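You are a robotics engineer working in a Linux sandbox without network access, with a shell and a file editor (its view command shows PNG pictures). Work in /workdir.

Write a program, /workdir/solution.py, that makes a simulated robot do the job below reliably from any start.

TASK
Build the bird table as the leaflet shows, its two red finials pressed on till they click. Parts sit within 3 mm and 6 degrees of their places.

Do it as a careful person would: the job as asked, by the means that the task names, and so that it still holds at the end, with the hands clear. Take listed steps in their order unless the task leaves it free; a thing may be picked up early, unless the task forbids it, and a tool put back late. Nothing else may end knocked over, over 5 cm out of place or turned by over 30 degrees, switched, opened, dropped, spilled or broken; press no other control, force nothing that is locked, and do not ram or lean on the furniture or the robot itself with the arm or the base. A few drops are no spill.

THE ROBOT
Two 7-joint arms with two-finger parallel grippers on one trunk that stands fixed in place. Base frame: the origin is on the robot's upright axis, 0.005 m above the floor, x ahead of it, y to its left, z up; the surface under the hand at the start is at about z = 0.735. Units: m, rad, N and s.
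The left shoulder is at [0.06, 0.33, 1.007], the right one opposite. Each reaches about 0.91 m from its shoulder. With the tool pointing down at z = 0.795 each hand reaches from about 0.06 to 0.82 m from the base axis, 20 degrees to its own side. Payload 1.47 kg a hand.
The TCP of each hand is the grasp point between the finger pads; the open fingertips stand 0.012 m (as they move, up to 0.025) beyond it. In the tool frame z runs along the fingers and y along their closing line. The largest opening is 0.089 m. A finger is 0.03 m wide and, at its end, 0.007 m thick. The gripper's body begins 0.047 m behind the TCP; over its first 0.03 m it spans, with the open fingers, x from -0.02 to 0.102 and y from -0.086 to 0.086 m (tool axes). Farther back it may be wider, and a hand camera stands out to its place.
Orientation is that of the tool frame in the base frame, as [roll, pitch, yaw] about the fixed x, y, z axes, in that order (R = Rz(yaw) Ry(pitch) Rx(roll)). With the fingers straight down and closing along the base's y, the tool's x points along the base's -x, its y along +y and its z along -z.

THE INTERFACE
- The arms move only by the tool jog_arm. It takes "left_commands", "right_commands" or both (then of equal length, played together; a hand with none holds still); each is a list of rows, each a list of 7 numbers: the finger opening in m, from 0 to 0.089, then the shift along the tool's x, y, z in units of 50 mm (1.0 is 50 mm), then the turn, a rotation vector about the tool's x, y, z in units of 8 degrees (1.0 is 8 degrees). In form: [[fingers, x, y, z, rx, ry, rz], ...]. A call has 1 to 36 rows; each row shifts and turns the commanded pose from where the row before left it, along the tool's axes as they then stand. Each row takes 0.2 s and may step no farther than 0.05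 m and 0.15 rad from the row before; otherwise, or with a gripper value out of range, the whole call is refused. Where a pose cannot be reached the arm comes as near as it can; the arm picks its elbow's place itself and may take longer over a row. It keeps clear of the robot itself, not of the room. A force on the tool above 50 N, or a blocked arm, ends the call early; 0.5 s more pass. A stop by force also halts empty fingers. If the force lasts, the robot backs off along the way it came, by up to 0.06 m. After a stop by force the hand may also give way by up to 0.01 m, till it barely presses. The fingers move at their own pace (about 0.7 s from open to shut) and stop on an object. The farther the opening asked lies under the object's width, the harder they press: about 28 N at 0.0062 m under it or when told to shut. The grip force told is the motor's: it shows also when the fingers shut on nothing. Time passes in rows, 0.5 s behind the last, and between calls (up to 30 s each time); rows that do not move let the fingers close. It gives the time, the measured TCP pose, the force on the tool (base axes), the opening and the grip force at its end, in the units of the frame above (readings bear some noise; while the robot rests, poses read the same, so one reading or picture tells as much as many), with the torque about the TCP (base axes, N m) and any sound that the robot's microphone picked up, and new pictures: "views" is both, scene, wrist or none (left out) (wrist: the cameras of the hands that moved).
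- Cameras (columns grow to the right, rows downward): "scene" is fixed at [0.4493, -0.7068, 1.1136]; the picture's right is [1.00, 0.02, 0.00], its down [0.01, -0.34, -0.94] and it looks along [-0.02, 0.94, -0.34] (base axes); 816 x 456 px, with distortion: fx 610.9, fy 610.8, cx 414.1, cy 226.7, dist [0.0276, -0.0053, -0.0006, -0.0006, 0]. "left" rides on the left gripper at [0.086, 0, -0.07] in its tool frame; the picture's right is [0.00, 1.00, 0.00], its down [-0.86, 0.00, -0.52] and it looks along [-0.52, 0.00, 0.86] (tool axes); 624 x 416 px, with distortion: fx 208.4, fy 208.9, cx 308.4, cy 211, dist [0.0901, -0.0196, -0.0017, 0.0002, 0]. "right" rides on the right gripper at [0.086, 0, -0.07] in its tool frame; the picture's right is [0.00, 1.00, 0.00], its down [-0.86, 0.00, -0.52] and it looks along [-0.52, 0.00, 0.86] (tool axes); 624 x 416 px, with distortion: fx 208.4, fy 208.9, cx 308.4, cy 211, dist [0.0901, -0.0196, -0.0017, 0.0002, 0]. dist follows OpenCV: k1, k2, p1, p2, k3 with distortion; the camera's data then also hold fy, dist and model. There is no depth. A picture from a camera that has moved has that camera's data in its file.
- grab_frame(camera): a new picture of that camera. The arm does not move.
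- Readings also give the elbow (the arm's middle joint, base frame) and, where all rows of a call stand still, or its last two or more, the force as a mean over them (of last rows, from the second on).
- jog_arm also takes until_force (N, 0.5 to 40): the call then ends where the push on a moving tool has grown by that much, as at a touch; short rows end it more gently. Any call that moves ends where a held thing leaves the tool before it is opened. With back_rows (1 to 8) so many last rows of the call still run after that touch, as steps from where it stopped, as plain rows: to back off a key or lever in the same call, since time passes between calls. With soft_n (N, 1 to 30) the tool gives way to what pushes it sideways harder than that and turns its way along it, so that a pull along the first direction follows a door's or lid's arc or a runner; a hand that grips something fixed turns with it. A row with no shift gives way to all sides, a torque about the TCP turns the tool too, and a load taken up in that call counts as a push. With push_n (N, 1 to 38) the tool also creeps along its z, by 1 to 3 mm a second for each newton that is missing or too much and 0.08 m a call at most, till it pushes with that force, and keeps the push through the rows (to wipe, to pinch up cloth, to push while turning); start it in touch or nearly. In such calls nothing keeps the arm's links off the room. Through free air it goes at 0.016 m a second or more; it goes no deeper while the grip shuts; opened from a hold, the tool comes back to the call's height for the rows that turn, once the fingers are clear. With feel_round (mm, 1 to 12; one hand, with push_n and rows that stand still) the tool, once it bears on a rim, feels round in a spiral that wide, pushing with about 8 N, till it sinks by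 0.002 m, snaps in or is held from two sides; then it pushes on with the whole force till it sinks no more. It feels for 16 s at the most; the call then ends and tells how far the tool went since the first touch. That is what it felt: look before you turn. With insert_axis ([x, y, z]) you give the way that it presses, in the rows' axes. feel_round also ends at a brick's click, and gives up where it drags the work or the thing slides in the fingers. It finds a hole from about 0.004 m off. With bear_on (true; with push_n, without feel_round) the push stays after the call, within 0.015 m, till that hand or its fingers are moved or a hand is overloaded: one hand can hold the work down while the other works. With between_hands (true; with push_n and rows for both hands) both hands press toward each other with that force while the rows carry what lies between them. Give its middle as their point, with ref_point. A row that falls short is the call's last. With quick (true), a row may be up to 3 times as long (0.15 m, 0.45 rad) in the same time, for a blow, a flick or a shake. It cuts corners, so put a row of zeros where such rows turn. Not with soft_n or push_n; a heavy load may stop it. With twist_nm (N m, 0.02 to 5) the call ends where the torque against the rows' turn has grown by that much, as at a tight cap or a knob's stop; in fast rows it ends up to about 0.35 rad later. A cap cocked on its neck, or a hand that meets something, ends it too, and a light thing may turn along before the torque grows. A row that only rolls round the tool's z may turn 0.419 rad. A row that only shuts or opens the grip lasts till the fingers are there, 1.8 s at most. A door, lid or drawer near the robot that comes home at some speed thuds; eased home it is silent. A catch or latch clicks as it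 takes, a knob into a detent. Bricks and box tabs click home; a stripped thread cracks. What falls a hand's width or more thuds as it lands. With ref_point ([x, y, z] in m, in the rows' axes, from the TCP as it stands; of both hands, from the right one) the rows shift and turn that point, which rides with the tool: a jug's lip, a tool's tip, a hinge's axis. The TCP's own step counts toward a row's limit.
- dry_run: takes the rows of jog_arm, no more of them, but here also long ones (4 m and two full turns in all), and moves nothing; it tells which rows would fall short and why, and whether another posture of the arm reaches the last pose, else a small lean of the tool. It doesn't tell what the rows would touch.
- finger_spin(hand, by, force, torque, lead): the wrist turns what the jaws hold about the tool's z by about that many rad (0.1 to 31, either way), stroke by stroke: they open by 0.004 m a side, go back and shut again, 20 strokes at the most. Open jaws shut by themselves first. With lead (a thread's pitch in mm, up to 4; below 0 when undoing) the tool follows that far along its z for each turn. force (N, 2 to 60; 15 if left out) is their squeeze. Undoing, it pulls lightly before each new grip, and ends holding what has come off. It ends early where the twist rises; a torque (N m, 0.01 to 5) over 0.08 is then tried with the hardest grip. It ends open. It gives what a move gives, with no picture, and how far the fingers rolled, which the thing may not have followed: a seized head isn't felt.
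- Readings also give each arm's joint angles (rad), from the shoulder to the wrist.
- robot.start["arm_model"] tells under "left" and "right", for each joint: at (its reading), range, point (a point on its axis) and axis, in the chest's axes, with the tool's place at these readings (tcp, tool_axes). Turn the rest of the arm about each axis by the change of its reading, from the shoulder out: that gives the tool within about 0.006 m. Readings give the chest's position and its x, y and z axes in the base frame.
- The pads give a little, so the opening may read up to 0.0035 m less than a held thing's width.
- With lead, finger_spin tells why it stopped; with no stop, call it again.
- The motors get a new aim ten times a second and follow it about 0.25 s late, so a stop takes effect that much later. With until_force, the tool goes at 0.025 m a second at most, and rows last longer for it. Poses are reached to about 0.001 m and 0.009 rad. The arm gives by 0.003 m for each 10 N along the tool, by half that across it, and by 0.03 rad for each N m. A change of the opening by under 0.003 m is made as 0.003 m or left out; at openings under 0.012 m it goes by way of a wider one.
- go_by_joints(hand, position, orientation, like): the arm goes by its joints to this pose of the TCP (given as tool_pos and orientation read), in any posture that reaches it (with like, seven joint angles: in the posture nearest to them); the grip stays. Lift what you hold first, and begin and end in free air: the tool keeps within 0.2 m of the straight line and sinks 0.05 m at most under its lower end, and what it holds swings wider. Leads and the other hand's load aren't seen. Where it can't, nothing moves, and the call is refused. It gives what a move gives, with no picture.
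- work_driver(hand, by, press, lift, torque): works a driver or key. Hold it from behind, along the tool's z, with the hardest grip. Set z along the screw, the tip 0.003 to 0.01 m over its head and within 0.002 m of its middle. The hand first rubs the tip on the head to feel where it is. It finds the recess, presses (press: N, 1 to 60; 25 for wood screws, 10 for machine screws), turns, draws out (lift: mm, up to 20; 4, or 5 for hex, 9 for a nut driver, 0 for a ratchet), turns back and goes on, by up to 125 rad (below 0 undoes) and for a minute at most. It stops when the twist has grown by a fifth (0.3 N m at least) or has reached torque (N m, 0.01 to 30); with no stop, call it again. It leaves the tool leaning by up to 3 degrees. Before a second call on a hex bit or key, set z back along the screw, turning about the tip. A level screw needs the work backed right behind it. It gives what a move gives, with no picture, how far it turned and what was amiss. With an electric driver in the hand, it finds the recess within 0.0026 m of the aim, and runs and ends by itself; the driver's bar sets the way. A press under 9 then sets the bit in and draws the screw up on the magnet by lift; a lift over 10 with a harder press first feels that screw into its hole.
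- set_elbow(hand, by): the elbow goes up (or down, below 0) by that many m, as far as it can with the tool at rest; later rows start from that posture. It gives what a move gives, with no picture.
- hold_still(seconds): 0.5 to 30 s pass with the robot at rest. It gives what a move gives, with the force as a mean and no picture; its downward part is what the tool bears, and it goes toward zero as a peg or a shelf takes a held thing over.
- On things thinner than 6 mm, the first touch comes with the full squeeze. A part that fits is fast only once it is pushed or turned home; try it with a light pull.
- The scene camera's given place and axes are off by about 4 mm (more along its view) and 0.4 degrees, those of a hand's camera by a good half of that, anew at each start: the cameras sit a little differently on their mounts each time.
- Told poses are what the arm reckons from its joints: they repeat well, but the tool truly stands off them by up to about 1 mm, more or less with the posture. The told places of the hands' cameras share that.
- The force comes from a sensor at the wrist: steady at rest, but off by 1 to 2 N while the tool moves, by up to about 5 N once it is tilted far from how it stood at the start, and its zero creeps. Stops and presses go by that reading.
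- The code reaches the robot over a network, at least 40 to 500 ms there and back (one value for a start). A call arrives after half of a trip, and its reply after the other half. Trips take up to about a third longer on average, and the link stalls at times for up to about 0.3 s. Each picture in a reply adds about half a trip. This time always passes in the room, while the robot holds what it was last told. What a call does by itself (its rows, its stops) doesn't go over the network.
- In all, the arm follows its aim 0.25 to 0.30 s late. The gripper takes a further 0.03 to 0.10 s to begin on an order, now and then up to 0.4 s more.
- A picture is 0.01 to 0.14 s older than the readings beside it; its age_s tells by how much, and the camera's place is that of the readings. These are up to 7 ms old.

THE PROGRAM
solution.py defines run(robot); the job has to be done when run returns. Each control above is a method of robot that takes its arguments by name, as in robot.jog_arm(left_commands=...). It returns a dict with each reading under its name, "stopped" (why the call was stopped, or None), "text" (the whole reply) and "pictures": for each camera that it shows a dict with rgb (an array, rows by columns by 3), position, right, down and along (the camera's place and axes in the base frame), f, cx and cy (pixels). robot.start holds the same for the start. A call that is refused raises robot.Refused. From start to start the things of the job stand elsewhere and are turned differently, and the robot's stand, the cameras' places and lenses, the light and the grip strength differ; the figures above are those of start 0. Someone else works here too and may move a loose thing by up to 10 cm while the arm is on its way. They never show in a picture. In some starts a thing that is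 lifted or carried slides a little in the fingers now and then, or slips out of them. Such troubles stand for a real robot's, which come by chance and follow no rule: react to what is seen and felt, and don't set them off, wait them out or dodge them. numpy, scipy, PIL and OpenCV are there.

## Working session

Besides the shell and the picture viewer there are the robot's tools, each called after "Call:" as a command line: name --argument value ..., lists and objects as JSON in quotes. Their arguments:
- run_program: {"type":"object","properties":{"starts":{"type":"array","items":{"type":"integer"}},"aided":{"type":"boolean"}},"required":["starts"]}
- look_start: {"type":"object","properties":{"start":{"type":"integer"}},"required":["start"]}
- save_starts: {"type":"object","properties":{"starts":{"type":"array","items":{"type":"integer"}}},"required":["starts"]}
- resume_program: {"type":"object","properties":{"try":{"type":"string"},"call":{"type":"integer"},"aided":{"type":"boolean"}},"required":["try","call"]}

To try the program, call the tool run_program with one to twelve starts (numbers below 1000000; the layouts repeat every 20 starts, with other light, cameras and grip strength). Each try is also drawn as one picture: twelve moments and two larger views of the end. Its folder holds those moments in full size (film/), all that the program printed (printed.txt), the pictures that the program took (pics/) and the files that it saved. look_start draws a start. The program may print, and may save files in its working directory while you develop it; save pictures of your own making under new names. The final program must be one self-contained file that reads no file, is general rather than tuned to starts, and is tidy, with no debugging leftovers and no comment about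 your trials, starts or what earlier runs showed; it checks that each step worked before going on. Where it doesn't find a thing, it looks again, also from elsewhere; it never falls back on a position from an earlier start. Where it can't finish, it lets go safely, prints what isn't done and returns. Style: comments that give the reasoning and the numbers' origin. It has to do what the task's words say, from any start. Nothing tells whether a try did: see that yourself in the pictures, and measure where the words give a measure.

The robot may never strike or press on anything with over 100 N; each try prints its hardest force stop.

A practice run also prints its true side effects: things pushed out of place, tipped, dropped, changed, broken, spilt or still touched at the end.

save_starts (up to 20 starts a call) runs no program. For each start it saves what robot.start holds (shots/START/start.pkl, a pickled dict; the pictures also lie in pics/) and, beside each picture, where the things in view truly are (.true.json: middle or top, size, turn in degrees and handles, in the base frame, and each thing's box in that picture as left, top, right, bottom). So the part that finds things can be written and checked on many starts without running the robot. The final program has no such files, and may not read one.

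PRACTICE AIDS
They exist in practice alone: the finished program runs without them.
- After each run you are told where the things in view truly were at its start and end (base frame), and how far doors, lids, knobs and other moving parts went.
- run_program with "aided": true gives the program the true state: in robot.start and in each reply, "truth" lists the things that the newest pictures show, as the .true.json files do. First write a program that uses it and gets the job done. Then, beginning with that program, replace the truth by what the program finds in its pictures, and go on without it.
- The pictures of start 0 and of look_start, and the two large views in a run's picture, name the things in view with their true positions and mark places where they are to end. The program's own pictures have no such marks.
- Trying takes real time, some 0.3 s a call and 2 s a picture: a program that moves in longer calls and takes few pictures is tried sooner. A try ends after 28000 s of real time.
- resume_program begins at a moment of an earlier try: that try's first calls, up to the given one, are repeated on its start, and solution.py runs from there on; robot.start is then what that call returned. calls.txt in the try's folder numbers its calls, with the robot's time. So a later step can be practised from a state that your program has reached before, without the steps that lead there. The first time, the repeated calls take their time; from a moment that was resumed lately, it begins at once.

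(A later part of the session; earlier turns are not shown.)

Call:
run_program --starts '[21,22,23,24,25,26,27,28,29,30,31,32]' --aided true

```text
start 21: the program ran to its end; ended at 83 s after 39 calls; force stops 0; side effects: none; picture: runs/007_start21/film.png
truly, at the start (base frame, m): bird table floor middle [0.489, 0.17, 0.757], turned 120.0 degrees; long rim slat middle [0.398, -0.089, 0.774], turned -77.0 degrees; short rim slat middle [0.43, -0.222, 0.774], turned -77.0 degrees; long rim slat middle [0.44, -0.079, 0.774], turned -77.0 degrees; short rim slat middle [0.472, -0.212, 0.774], turned -77.0 degrees; blue seed dish middle [0.547, -0.235, 0.772], turned -77.0 degrees; apple peg middle [0.621, -0.233, 0.796], turned -77.0 degrees; turned post middle [0.351, 0.3, 0.825], turned -75.0 degrees; turned post middle [0.419, 0.318, 0.825], turned -75.0 degrees; turned post middle [0.486, 0.336, 0.825], turned -75.0 degrees; turned post middle [0.554, 0.355, 0.825], turned -75.0 degrees; wall plate beam middle [0.588, -0.077, 0.767], turned -77.0 degrees; bird table gable middle [0.486, -0.078, 0.781], turned 13.0 degrees; green roof panel middle [0.289, 0.527, 0.769], turned -83.0 degrees; wall plate beam middle [0.646, -0.078, 0.767], turned 98.0 degrees; bird table gable middle [0.535, -0.067, 0.781], turned 13.0 degrees
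truly, at the end (base frame, m): bird table floor middle [0.489, 0.17, 0.757], turned 120.0 degrees; long rim slat middle [0.398, -0.089, 0.774], turned -77.0 degrees; short rim slat middle [0.43, -0.222, 0.774], turned -77.0 degrees; long rim slat middle [0.44, -0.079, 0.774], turned -77.0 degrees; short rim slat middle [0.472, -0.212, 0.774], turned -77.0 degrees; blue seed dish middle [0.547, -0.235, 0.772], turned -77.0 degrees; apple peg middle [0.621, -0.233, 0.796], turned -77.0 degrees; turned post middle [0.351, 0.3, 0.825], turned -75.0 degrees; turned post middle [0.419, 0.318, 0.825], turned -75.0 degrees; turned post middle [0.486, 0.336, 0.825], turned -75.0 degrees; turned post middle [0.554, 0.355, 0.825], turned -75.0 degrees; wall plate beam middle [0.588, -0.077, 0.767], turned -77.0 degrees; bird table gable middle [0.486, -0.078, 0.781], turned 13.0 degrees; green roof panel middle [0.289, 0.527, 0.769], turned -83.0 degrees; wall plate beam middle [0.646, -0.078, 0.767], turned 98.0 degrees; bird table gable middle [0.535, -0.067, 0.781], turned 13.0 degrees

start 22: the program ran to its end; ended at 76 s after 39 calls; force stops 0; side effects: none; picture: runs/007_start22/film.png
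truly, at the start (base frame, m): bird table floor middle [0.54, 0.213, 0.741], turned -84.0 degrees; long rim slat middle [0.366, 0.003, 0.758], turned -89.0 degrees; short rim slat middle [0.367, -0.134, 0.758], turned -89.0 degrees; long rim slat middle [0.409, 0.004, 0.758], turned -89.0 degrees; short rim slat middle [0.41, -0.133, 0.758], turned -89.0 degrees; blue seed dish middle [0.479, -0.173, 0.756], turned -89.0 degrees; apple peg middle [0.551, -0.187, 0.779], turned -89.0 degrees; turned post middle [0.41, 0.376, 0.809], turned -91.0 degrees; turned post middle [0.48, 0.375, 0.809], turned -91.0 degrees; turned post middle [0.55, 0.375, 0.809], turned -91.0 degrees; turned post middle [0.62, 0.374, 0.809], turned -91.0 degrees; wall plate beam middle [0.553, -0.027, 0.751], turned -89.0 degrees; bird table gable middle [0.454, -0.006, 0.765], turned 1.0 degrees; green roof panel middle [0.42, 0.536, 0.753], turned -91.0 degrees; wall plate beam middle [0.603, -0.026, 0.751], turned -89.0 degrees; bird table gable middle [0.504, -0.005, 0.765], turned 1.0 degrees
truly, at the end (base frame, m): bird table floor middle [0.54, 0.213, 0.741], turned -84.0 degrees; long rim slat middle [0.366, 0.003, 0.758], turned -89.0 degrees; short rim slat middle [0.367, -0.134, 0.758], turned -89.0 degrees; long rim slat middle [0.409, 0.004, 0.758], turned -89.0 degrees; short rim slat middle [0.41, -0.133, 0.758], turned -89.0 degrees; blue seed dish middle [0.479, -0.173, 0.756], turned -89.0 degrees; apple peg middle [0.551, -0.187, 0.779], turned -89.0 degrees; turned post middle [0.41, 0.376, 0.809], turned -91.0 degrees; turned post middle [0.48, 0.375, 0.809], turned -91.0 degrees; turned post middle [0.55, 0.375, 0.809], turned -91.0 degrees; turned post middle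 [0.62, 0.374, 0.809], turned -91.0 degrees; wall plate beam middle [0.553, -0.027, 0.751], turned -89.0 degrees; bird table gable middle [0.454, -0.006, 0.765], turned 1.0 degrees; green roof panel middle [0.42, 0.536, 0.753], turned -91.0 degrees; wall plate beam middle [0.603, -0.026, 0.751], turned -89.0 degrees; bird table gable middle [0.504, -0.005, 0.765], turned 1.0 degrees

start 23: the program ran to its end; ended at 73 s after 39 calls; force stops 0; side effects: none; picture: runs/007_start23/film.png
truly, at the start (base frame, m): bird table floor middle [0.549, 0.126, 0.739], turned -171.0 degrees; long rim slat middle [0.332, -0.085, 0.756], turned -95.0 degrees; short rim slat middle [0.32, -0.221, 0.756], turned -95.0 degrees; long rim slat middle [0.375, -0.089, 0.756], turned -95.0 degrees; short rim slat middle [0.363, -0.225, 0.756], turned -95.0 degrees; blue seed dish middle [0.427, -0.271, 0.755], turned -95.0 degrees; apple peg middle [0.497, -0.293, 0.778], turned -95.0 degrees; turned post middle [0.401, 0.327, 0.807], turned -91.0 degrees; turned post middle [0.471, 0.326, 0.807], turned -91.0 degrees; turned post middle [0.541, 0.325, 0.807], turned -91.0 degrees; turned post middle [0.611, 0.324, 0.807], turned -91.0 degrees; wall plate beam middle [0.516, -0.134, 0.749], turned -95.0 degrees; bird table gable middle [0.416, -0.051, 0.763], turned -178.0 degrees; green roof panel middle [0.411, 0.487, 0.751], turned -91.0 degrees; wall plate beam middle [0.565, -0.138, 0.749], turned -95.0 degrees; bird table gable middle [0.469, -0.107, 0.763], turned -5.0 degrees
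truly, at the end (base frame, m): bird table floor middle [0.549, 0.126, 0.739], turned -171.0 degrees; long rim slat middle [0.332, -0.085, 0.756], turned -95.0 degrees; short rim slat middle [0.32, -0.221, 0.756], turned -95.0 degrees; long rim slat middle [0.375, -0.089, 0.756], turned -95.0 degrees; short rim slat middle [0.363, -0.225, 0.756], turned -95.0 degrees; blue seed dish middle [0.427, -0.271, 0.755], turned -95.0 degrees; apple peg middle [0.497, -0.293, 0.778], turned -95.0 degrees; turned post middle [0.401, 0.327, 0.807], turned -91.0 degrees; turned post middle [0.471, 0.326, 0.807], turned -91.0 degrees; turned post middle [0.541, 0.325, 0.807], turned -91.0 degrees; turned post middle [0.611, 0.324, 0.807], turned -91.0 degrees; wall plate beam middle [0.516, -0.134, 0.749], turned -95.0 degrees; bird table gable middle [0.416, -0.051, 0.763], turned -178.0 degrees; green roof panel middle [0.411, 0.487, 0.751], turned -91.0 degrees; wall plate beam middle [0.565, -0.138, 0.749], turned -95.0 degrees; bird table gable middle [0.469, -0.107, 0.763], turned -5.0 degrees

start 24: the program ran to its end; ended at 77 s after 39 calls; force stops 0; side effects: none; picture: runs/007_start24/film.png
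truly, at the start (base frame, m): bird table floor middle [0.639, 0.059, 0.754], turned 143.0 degrees; long rim slat middle [0.424, -0.128, 0.771], turned -104.0 degrees; short rim slat middle [0.391, -0.261, 0.771], turned -104.0 degrees; long rim slat middle [0.466, -0.138, 0.771], turned -104.0 degrees; short rim slat middle [0.483, -0.26, 0.771], turned -38.0 degrees; blue seed dish middle [0.49, -0.326, 0.769], turned -104.0 degrees; apple peg middle [0.556, -0.358, 0.792], turned -104.0 degrees; turned post middle [0.557, 0.275, 0.822], turned -102.0 degrees; turned post middle [0.626, 0.261, 0.822], turned -102.0 degrees; turned post middle [0.694, 0.247, 0.822], turned -102.0 degrees; turned post middle [0.763, 0.234, 0.822], turned -102.0 degrees; wall plate beam middle [0.598, -0.203, 0.764], turned -104.0 degrees; bird table gable middle [0.509, -0.128, 0.777], turned 160.0 degrees; green roof panel middle [0.597, 0.431, 0.766], turned -102.0 degrees; wall plate beam middle [0.647, -0.215, 0.764], turned -104.0 degrees; bird table gable middle [0.556, -0.17, 0.777], turned -14.0 degrees
truly, at the end (base frame, m): bird table floor middle [0.639, 0.059, 0.754], turned 143.0 degrees; long rim slat middle [0.424, -0.128, 0.771], turned -104.0 degrees; short rim slat middle [0.391, -0.261, 0.771], turned -104.0 degrees; long rim slat middle [0.466, -0.138, 0.771], turned -104.0 degrees; short rim slat middle [0.483, -0.26, 0.771], turned -38.0 degrees; blue seed dish middle [0.49, -0.326, 0.769], turned -104.0 degrees; apple peg middle [0.556, -0.358, 0.792], turned -104.0 degrees; turned post middle [0.557, 0.275, 0.822], turned -102.0 degrees; turned post middle [0.626, 0.261, 0.822], turned -102.0 degrees; turned post middle [0.694, 0.247, 0.822], turned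 -102.0 degrees; turned post middle [0.763, 0.234, 0.822], turned -102.0 degrees; wall plate beam middle [0.598, -0.203, 0.764], turned -104.0 degrees; bird table gable middle [0.509, -0.128, 0.777], turned 160.0 degrees; green roof panel middle [0.597, 0.431, 0.766], turned -102.0 degrees; wall plate beam middle [0.647, -0.215, 0.764], turned -104.0 degrees; bird table gable middle [0.556, -0.17, 0.777], turned -14.0 degrees

start 25: the program ran to its end; ended at 72 s after 39 calls; force stops 0; side effects: none; picture: runs/007_start25/film.png
truly, at the start (base frame, m): bird table floor middle [0.624, 0.32, 0.754], turned -9.0 degrees; long rim slat middle [0.459, 0.064, 0.771], turned -81.0 degrees; short rim slat middle [0.481, -0.071, 0.771], turned -81.0 degrees; long rim slat middle [0.501, 0.071, 0.771], turned -81.0 degrees; short rim slat middle [0.524, -0.064, 0.771], turned -81.0 degrees; blue seed dish middle [0.597, -0.074, 0.769], turned -139.0 degrees; apple peg middle [0.671, -0.095, 0.793], turned -81.0 degrees; turned post middle [0.438, 0.487, 0.822], turned -74.0 degrees; turned post middle [0.506, 0.507, 0.822], turned -74.0 degrees; turned post middle [0.573, 0.527, 0.822], turned -74.0 degrees; turned post middle [0.64, 0.547, 0.822], turned -74.0 degrees; wall plate beam middle [0.649, 0.063, 0.764], turned -81.0 degrees; bird table gable middle [0.547, 0.069, 0.778], turned 9.0 degrees; green roof panel middle [0.401, 0.643, 0.766], turned -74.0 degrees; wall plate beam middle [0.698, 0.072, 0.764], turned -81.0 degrees; bird table gable middle [0.578, 0.123, 0.778], turned 2.0 degrees
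truly, at the end (base frame, m): bird table floor middle [0.624, 0.32, 0.754], turned -9.0 degrees; long rim slat middle [0.459, 0.064, 0.771], turned -81.0 degrees; short rim slat middle [0.481, -0.071, 0.771], turned -81.0 degrees; long rim slat middle [0.501, 0.071, 0.771], turned -81.0 degrees; short rim slat middle [0.524, -0.064, 0.771], turned -81.0 degrees; blue seed dish middle [0.597, -0.074, 0.769], turned -139.0 degrees; apple peg middle [0.671, -0.095, 0.793], turned -81.0 degrees; turned post middle [0.438, 0.487, 0.822], turned -74.0 degrees; turned post middle [0.506, 0.507, 0.822], turned -74.0 degrees; turned post middle [0.573, 0.527, 0.822], turned -74.0 degrees; turned post middle [0.64, 0.547, 0.822], turned -74.0 degrees; wall plate beam middle [0.649, 0.063, 0.764], turned -81.0 degrees; bird table gable middle [0.547, 0.069, 0.778], turned 9.0 degrees; green roof panel middle [0.401, 0.643, 0.766], turned -74.0 degrees; wall plate beam middle [0.698, 0.072, 0.764], turned -81.0 degrees; bird table gable middle [0.578, 0.123, 0.778], turned 2.0 degrees

start 26: the program ran to its end; ended at 67 s after 39 calls; force stops 0; side effects: none; picture: runs/007_start26/film.png
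truly, at the start (base frame, m): bird table floor middle [0.555, 0.181, 0.755], turned 21.0 degrees; long rim slat middle [0.342, -0.052, 0.772], turned -86.0 degrees; short rim slat middle [0.461, -0.154, 0.772], turned 23.0 degrees; long rim slat middle [0.385, -0.049, 0.772], turned -86.0 degrees; short rim slat middle [0.394, -0.185, 0.772], turned -86.0 degrees; blue seed dish middle [0.465, -0.22, 0.77], turned -86.0 degrees; apple peg middle [0.538, -0.23, 0.793], turned -86.0 degrees; turned post middle [0.334, 0.383, 0.823], turned -92.0 degrees; turned post middle [0.404, 0.381, 0.823], turned -92.0 degrees; turned post middle [0.474, 0.379, 0.823], turned -92.0 degrees; turned post middle [0.544, 0.377, 0.823], turned -92.0 degrees; wall plate beam middle [0.53, -0.07, 0.765], turned -86.0 degrees; bird table gable middle [0.43, -0.056, 0.778], turned 4.0 degrees; green roof panel middle [0.347, 0.543, 0.767], turned -92.0 degrees; wall plate beam middle [0.58, -0.067, 0.765], turned -86.0 degrees; bird table gable middle [0.48, -0.052, 0.778], turned 4.0 degrees
truly, at the end (base frame, m): bird table floor middle [0.555, 0.181, 0.755], turned 21.0 degrees; long rim slat middle [0.342, -0.052, 0.772], turned -86.0 degrees; short rim slat middle [0.461, -0.154, 0.772], turned 23.0 degrees; long rim slat middle [0.385, -0.049, 0.772], turned -86.0 degrees; short rim slat middle [0.394, -0.185, 0.772], turned -86.0 degrees; blue seed dish middle [0.465, -0.22, 0.77], turned -86.0 degrees; apple peg middle [0.538, -0.23, 0.793], turned -86.0 degrees; turned post middle [0.474, 0.379, 0.823], turned -92.0 degrees; turned post middle [0.544, 0.377, 0.823], turned -92.0 degrees; wall plate beam middle [0.53, -0.07, 0.765], turned -86.0 degrees; bird table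 gable middle [0.43, -0.056, 0.778], turned 4.0 degrees; green roof panel middle [0.347, 0.543, 0.767], turned -92.0 degrees; wall plate beam middle [0.58, -0.067, 0.765], turned -86.0 degrees; bird table gable middle [0.48, -0.052, 0.778], turned 4.0 degrees; green roof panel middle [0.469, 0.539, 0.767], turned -92.0 degrees; ridge beam middle [0.63, -0.068, 0.783], turned -86.0 degrees

start 27: the program ran to its end; ended at 71 s after 39 calls; force stops 0; side effects: none; picture: runs/007_start27/film.png
truly, at the start (base frame, m): bird table floor middle [0.537, 0.089, 0.749], turned -165.0 degrees; long rim slat middle [0.382, -0.192, 0.766], turned -82.0 degrees; short rim slat middle [0.402, -0.328, 0.766], turned -82.0 degrees; long rim slat middle [0.425, -0.186, 0.766], turned -82.0 degrees; short rim slat middle [0.468, -0.329, 0.766], turned 98.0 degrees; blue seed dish middle [0.53, -0.373, 0.765], turned -55.0 degrees; apple peg middle [0.591, -0.356, 0.788], turned -82.0 degrees; turned post middle [0.384, 0.215, 0.817], turned -72.0 degrees; turned post middle [0.45, 0.237, 0.817], turned -72.0 degrees; turned post middle [0.517, 0.259, 0.817], turned -72.0 degrees; turned post middle [0.583, 0.281, 0.817], turned -72.0 degrees; wall plate beam middle [0.572, -0.197, 0.759], turned -82.0 degrees; bird table gable middle [0.471, -0.189, 0.773], turned 8.0 degrees; green roof panel middle [0.338, 0.402, 0.761], turned -68.0 degrees; wall plate beam middle [0.621, -0.19, 0.759], turned -82.0 degrees; bird table gable middle [0.52, -0.182, 0.773], turned 8.0 degrees
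truly, at the end (base frame, m): bird table floor middle [0.537, 0.089, 0.749], turned -165.0 degrees; long rim slat middle [0.382, -0.192, 0.766], turned -82.0 degrees; short rim slat middle [0.402, -0.328, 0.766], turned -82.0 degrees; long rim slat middle [0.425, -0.186, 0.766], turned -82.0 degrees; short rim slat middle [0.468, -0.329, 0.766], turned 98.0 degrees; blue seed dish middle [0.53, -0.373, 0.765], turned -55.0 degrees; apple peg middle [0.591, -0.356, 0.788], turned -82.0 degrees; turned post middle [0.384, 0.215, 0.817], turned -72.0 degrees; turned post middle [0.45, 0.237, 0.817], turned -72.0 degrees; turned post middle [0.517, 0.259, 0.817], turned -72.0 degrees; turned post middle [0.583, 0.281, 0.817], turned -72.0 degrees; wall plate beam middle [0.572, -0.197, 0.759], turned -82.0 degrees; bird table gable middle [0.471, -0.189, 0.773], turned 8.0 degrees; green roof panel middle [0.338, 0.402, 0.761], turned -68.0 degrees; wall plate beam middle [0.621, -0.19, 0.759], turned -82.0 degrees; bird table gable middle [0.52, -0.182, 0.773], turned 8.0 degrees

start 28: the program ran to its end; ended at 83 s after 39 calls; force stops 0; side effects: none; picture: runs/007_start28/film.png
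truly, at the start (base frame, m): bird table floor middle [0.655, 0.054, 0.742], turned 19.0 degrees; long rim slat middle [0.373, -0.114, 0.759], turned -104.0 degrees; short rim slat middle [0.341, -0.247, 0.759], turned -104.0 degrees; long rim slat middle [0.415, -0.124, 0.759], turned -104.0 degrees; short rim slat middle [0.383, -0.257, 0.759], turned -104.0 degrees; blue seed dish middle [0.44, -0.312, 0.757], turned -104.0 degrees; apple peg middle [0.506, -0.343, 0.78], turned -104.0 degrees; turned post middle [0.527, 0.268, 0.81], turned -100.0 degrees; turned post middle [0.596, 0.255, 0.81], turned -100.0 degrees; turned post middle [0.664, 0.242, 0.81], turned -100.0 degrees; turned post middle [0.733, 0.23, 0.81], turned -100.0 degrees; wall plate beam middle [0.547, -0.188, 0.752], turned -104.0 degrees; bird table gable middle [0.454, -0.163, 0.765], turned -23.0 degrees; green roof panel middle [0.564, 0.424, 0.754], turned -100.0 degrees; wall plate beam middle [0.596, -0.2, 0.752], turned -104.0 degrees; bird table gable middle [0.505, -0.155, 0.765], turned -14.0 degrees
truly, at the end (base frame, m): bird table floor middle [0.655, 0.054, 0.742], turned 19.0 degrees; long rim slat middle [0.373, -0.114, 0.759], turned -104.0 degrees; short rim slat middle [0.341, -0.247, 0.759], turned -104.0 degrees; long rim slat middle [0.415, -0.124, 0.759], turned -104.0 degrees; short rim slat middle [0.383, -0.257, 0.759], turned -104.0 degrees; blue seed dish middle [0.44, -0.312, 0.757], turned -104.0 degrees; apple peg middle [0.506, -0.343, 0.78], turned -104.0 degrees; turned post middle [0.527, 0.268, 0.81], turned -100.0 degrees; turned post middle [0.596, 0.255, 0.81], turned -100.0 degrees; turned post middle [0.664, 0.242, 0.81], turned -100.0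 degrees; turned post middle [0.733, 0.23, 0.81], turned -100.0 degrees; wall plate beam middle [0.547, -0.188, 0.752], turned -104.0 degrees; bird table gable middle [0.454, -0.163, 0.765], turned -23.0 degrees; green roof panel middle [0.564, 0.424, 0.754], turned -100.0 degrees; wall plate beam middle [0.596, -0.2, 0.752], turned -104.0 degrees; bird table gable middle [0.505, -0.155, 0.765], turned -14.0 degrees

start 29: the program ran to its end; ended at 69 s after 39 calls; force stops 0; side effects: none; picture: runs/007_start29/film.png
truly, at the start (base frame, m): bird table floor middle [0.616, 0.059, 0.75], turned 30.0 degrees; long rim slat middle [0.424, -0.169, 0.767], turned -90.0 degrees; short rim slat middle [0.425, -0.306, 0.767], turned -90.0 degrees; long rim slat middle [0.467, -0.169, 0.767], turned -90.0 degrees; short rim slat middle [0.468, -0.306, 0.767], turned -90.0 degrees; blue seed dish middle [0.523, -0.349, 0.765], turned -2.0 degrees; apple peg middle [0.608, -0.36, 0.789], turned -90.0 degrees; turned post middle [0.456, 0.222, 0.818], turned -86.0 degrees; turned post middle [0.526, 0.227, 0.818], turned -86.0 degrees; turned post middle [0.596, 0.232, 0.818], turned -86.0 degrees; turned post middle [0.666, 0.236, 0.818], turned -86.0 degrees; wall plate beam middle [0.611, -0.2, 0.76], turned -90.0 degrees; bird table gable middle [0.512, -0.179, 0.774], turned 0.0 degrees; green roof panel middle [0.453, 0.383, 0.762], turned -86.0 degrees; wall plate beam middle [0.661, -0.2, 0.76], turned -90.0 degrees; bird table gable middle [0.555, -0.206, 0.774], turned 10.0 degrees
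truly, at the end (base frame, m): bird table floor middle [0.616, 0.059, 0.75], turned 30.0 degrees; long rim slat middle [0.424, -0.169, 0.767], turned -90.0 degrees; short rim slat middle [0.425, -0.306, 0.767], turned -90.0 degrees; long rim slat middle [0.467, -0.169, 0.767], turned -90.0 degrees; short rim slat middle [0.468, -0.306, 0.767], turned -90.0 degrees; blue seed dish middle [0.523, -0.349, 0.765], turned -2.0 degrees; apple peg middle [0.608, -0.36, 0.789], turned -90.0 degrees; turned post middle [0.456, 0.222, 0.818], turned -86.0 degrees; turned post middle [0.526, 0.227, 0.818], turned -86.0 degrees; turned post middle [0.596, 0.232, 0.818], turned -86.0 degrees; turned post middle [0.666, 0.236, 0.818], turned -86.0 degrees; wall plate beam middle [0.611, -0.2, 0.76], turned -90.0 degrees; bird table gable middle [0.512, -0.179, 0.774], turned 0.0 degrees; green roof panel middle [0.453, 0.383, 0.762], turned -86.0 degrees; wall plate beam middle [0.661, -0.2, 0.76], turned -90.0 degrees; bird table gable middle [0.555, -0.206, 0.774], turned 10.0 degrees

start 30: the program ran to its end; ended at 70 s after 39 calls; force stops 0; side effects: none; picture: runs/007_start30/film.png
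truly, at the start (base frame, m): bird table floor middle [0.657, 0.235, 0.74], turned -172.0 degrees; long rim slat middle [0.449, -0.03, 0.757], turned -83.0 degrees; short rim slat middle [0.465, -0.166, 0.757], turned -83.0 degrees; long rim slat middle [0.491, -0.025, 0.757], turned -83.0 degrees; short rim slat middle [0.508, -0.161, 0.757], turned -83.0 degrees; blue seed dish middle [0.591, -0.213, 0.756], turned -62.0 degrees; apple peg middle [0.653, -0.199, 0.779], turned -83.0 degrees; turned post middle [0.447, 0.36, 0.808], turned -84.0 degrees; turned post middle [0.517, 0.368, 0.808], turned -84.0 degrees; turned post middle [0.587, 0.375, 0.808], turned -84.0 degrees; turned post middle [0.656, 0.382, 0.808], turned -84.0 degrees; wall plate beam middle [0.638, -0.04, 0.75], turned -83.0 degrees; bird table gable middle [0.537, -0.03, 0.764], turned 7.0 degrees; green roof panel middle [0.439, 0.52, 0.752], turned -84.0 degrees; wall plate beam middle [0.688, -0.034, 0.75], turned -83.0 degrees; bird table gable middle [0.587, -0.024, 0.764], turned 7.0 degrees
truly, at the end (base frame, m): bird table floor middle [0.657, 0.235, 0.741], turned -172.0 degrees; long rim slat middle [0.449, -0.03, 0.757], turned -83.0 degrees; short rim slat middle [0.465, -0.166, 0.757], turned -83.0 degrees; long rim slat middle [0.491, -0.025, 0.757], turned -83.0 degrees; short rim slat middle [0.508, -0.161, 0.757], turned -83.0 degrees; blue seed dish middle [0.591, -0.213, 0.756], turned -62.0 degrees; apple peg middle [0.653, -0.199, 0.779], turned -83.0 degrees; turned post middle [0.447, 0.36, 0.808], turned -84.0 degrees; turned post middle [0.517, 0.368, 0.808], turned -84.0 degrees; turned post middle [0.587, 0.375, 0.808], turned -84.0 degrees; turned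 post middle [0.656, 0.382, 0.808], turned -84.0 degrees; wall plate beam middle [0.638, -0.04, 0.75], turned -83.0 degrees; bird table gable middle [0.537, -0.03, 0.764], turned 7.0 degrees; green roof panel middle [0.439, 0.52, 0.752], turned -84.0 degrees; wall plate beam middle [0.688, -0.034, 0.75], turned -83.0 degrees; bird table gable middle [0.587, -0.024, 0.764], turned 7.0 degrees

start 31: the program ran to its end; ended at 77 s after 39 calls; force stops 0; side effects: none; picture: runs/007_start31/film.png
truly, at the start (base frame, m): bird table floor middle [0.599, 0.115, 0.758], turned 85.0 degrees; long rim slat middle [0.423, -0.127, 0.775], turned -86.0 degrees; short rim slat middle [0.433, -0.263, 0.775], turned -86.0 degrees; long rim slat middle [0.466, -0.123, 0.775], turned -86.0 degrees; short rim slat middle [0.476, -0.26, 0.775], turned -86.0 degrees; blue seed dish middle [0.547, -0.295, 0.774], turned -86.0 degrees; apple peg middle [0.62, -0.304, 0.797], turned -86.0 degrees; turned post middle [0.413, 0.281, 0.826], turned -83.0 degrees; turned post middle [0.483, 0.289, 0.826], turned -83.0 degrees; turned post middle [0.552, 0.298, 0.826], turned -83.0 degrees; turned post middle [0.622, 0.307, 0.826], turned -83.0 degrees; wall plate beam middle [0.612, -0.145, 0.768], turned -86.0 degrees; bird table gable middle [0.512, -0.13, 0.782], turned 4.0 degrees; green roof panel middle [0.401, 0.44, 0.77], turned -83.0 degrees; wall plate beam middle [0.662, -0.141, 0.768], turned -86.0 degrees; bird table gable middle [0.561, -0.126, 0.782], turned 4.0 degrees
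truly, at the end (base frame, m): bird table floor middle [0.599, 0.115, 0.758], turned 85.0 degrees; long rim slat middle [0.423, -0.127, 0.775], turned -86.0 degrees; short rim slat middle [0.433, -0.263, 0.775], turned -86.0 degrees; long rim slat middle [0.466, -0.123, 0.775], turned -86.0 degrees; short rim slat middle [0.476, -0.26, 0.775], turned -86.0 degrees; blue seed dish middle [0.547, -0.295, 0.774], turned -86.0 degrees; apple peg middle [0.62, -0.304, 0.797], turned -86.0 degrees; turned post middle [0.413, 0.281, 0.826], turned -83.0 degrees; turned post middle [0.483, 0.289, 0.826], turned -83.0 degrees; turned post middle [0.552, 0.298, 0.826], turned -83.0 degrees; turned post middle [0.622, 0.307, 0.826], turned -83.0 degrees; wall plate beam middle [0.612, -0.145, 0.768], turned -86.0 degrees; bird table gable middle [0.512, -0.13, 0.782], turned 4.0 degrees; green roof panel middle [0.401, 0.44, 0.77], turned -83.0 degrees; wall plate beam middle [0.662, -0.141, 0.768], turned -86.0 degrees; bird table gable middle [0.561, -0.126, 0.782], turned 4.0 degrees

start 32: the program ran to its end; ended at 69 s after 39 calls; force stops 0; side effects: none; picture: runs/007_start32/film.png
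truly, at the start (base frame, m): bird table floor middle [0.573, 0.258, 0.752], turned 79.0 degrees; long rim slat middle [0.356, 0.009, 0.769], turned -82.0 degrees; short rim slat middle [0.376, -0.127, 0.769], turned -82.0 degrees; long rim slat middle [0.399, 0.015, 0.769], turned -82.0 degrees; short rim slat middle [0.438, -0.088, 0.769], turned -174.0 degrees; blue seed dish middle [0.501, -0.168, 0.767], turned -14.0 degrees; apple peg middle [0.565, -0.155, 0.79], turned -82.0 degrees; turned post middle [0.325, 0.384, 0.82], turned -82.0 degrees; turned post middle [0.394, 0.394, 0.82], turned -82.0 degrees; turned post middle [0.463, 0.404, 0.82], turned -82.0 degrees; turned post middle [0.533, 0.414, 0.82], turned -82.0 degrees; wall plate beam middle [0.546, 0.004, 0.762], turned -82.0 degrees; bird table gable middle [0.445, 0.011, 0.776], turned 8.0 degrees; green roof panel middle [0.31, 0.543, 0.764], turned -82.0 degrees; wall plate beam middle [0.596, 0.011, 0.762], turned -82.0 degrees; bird table gable middle [0.494, 0.019, 0.776], turned 8.0 degrees
truly, at the end (base frame, m): bird table floor middle [0.573, 0.258, 0.752], turned 79.0 degrees; long rim slat middle [0.356, 0.009, 0.769], turned -82.0 degrees; long rim slat middle [0.399, 0.015, 0.769], turned -82.0 degrees; short rim slat middle [0.438, -0.088, 0.769], turned -174.0 degrees; blue seed dish middle [0.501, -0.168, 0.767], turned -14.0 degrees; apple peg middle [0.565, -0.155, 0.79], turned -82.0 degrees; turned post middle [0.463, 0.404, 0.82], turned -82.0 degrees; turned post middle [0.533, 0.414, 0.82], turned -82.0 degrees; wall plate beam middle [0.546, 0.004, 0.762], turned -82.0 degrees; bird table gable middle [0.445, 0.011, 0.776], turned 8.0 degrees; green roof panel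 middle [0.31, 0.543, 0.764], turned -82.0 degrees; wall plate beam middle [0.596, 0.011, 0.762], turned -82.0 degrees; bird table gable middle [0.494, 0.019, 0.776], turned 8.0 degrees; green roof panel middle [0.415, 0.634, 0.764], turned -84.0 degrees; ridge beam middle [0.645, 0.014, 0.78], turned -82.0 degrees; white ridge capping middle [0.531, 0.575, 0.766], turned -82.0 degrees
```

```bash
cd /workdir/runs/; for d in 007*; do head -1 $d/log.txt | cut -d' ' -f2,5; tail -1 $d/log.txt; done | paste - -
```

```text
/workdir/runs/007_start21 1799047282.7296245	[39] wall 79 in calls 79 cpu 1
/workdir/runs/007_start22 1799047283.6826816	[39] wall 73 in calls 73 cpu 1
/workdir/runs/007_start23 1799047289.5101712	[39] wall 70 in calls 70 cpu 1
/workdir/runs/007_start24 1799047253.8871202	[39] wall 78 in calls 78 cpu 1
/workdir/runs/007_start25 1799047232.9319146	[39] wall 73 in calls 73 cpu 1
/workdir/runs/007_start26 1799047255.8908253	[39] wall 68 in calls 67 cpu 1
/workdir/runs/007_start27 1799047233.000708	[39] wall 72 in calls 72 cpu 1
/workdir/runs/007_start28 1799047259.5831192	[39] wall 80 in calls 80 cpu 1
/workdir/runs/007_start29 1799047232.961835	[39] wall 72 in calls 72 cpu 1
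/workdir/runs/007_start30 1799047289.6556585	[39] wall 67 in calls 66 cpu 1
/workdir/runs/007_start31 1799047259.6339936	[39] wall 77 in calls 76 cpu 1
/workdir/runs/007_start32 1799047229.2611606	[39] wall 73 in calls 72 cpu 1
```

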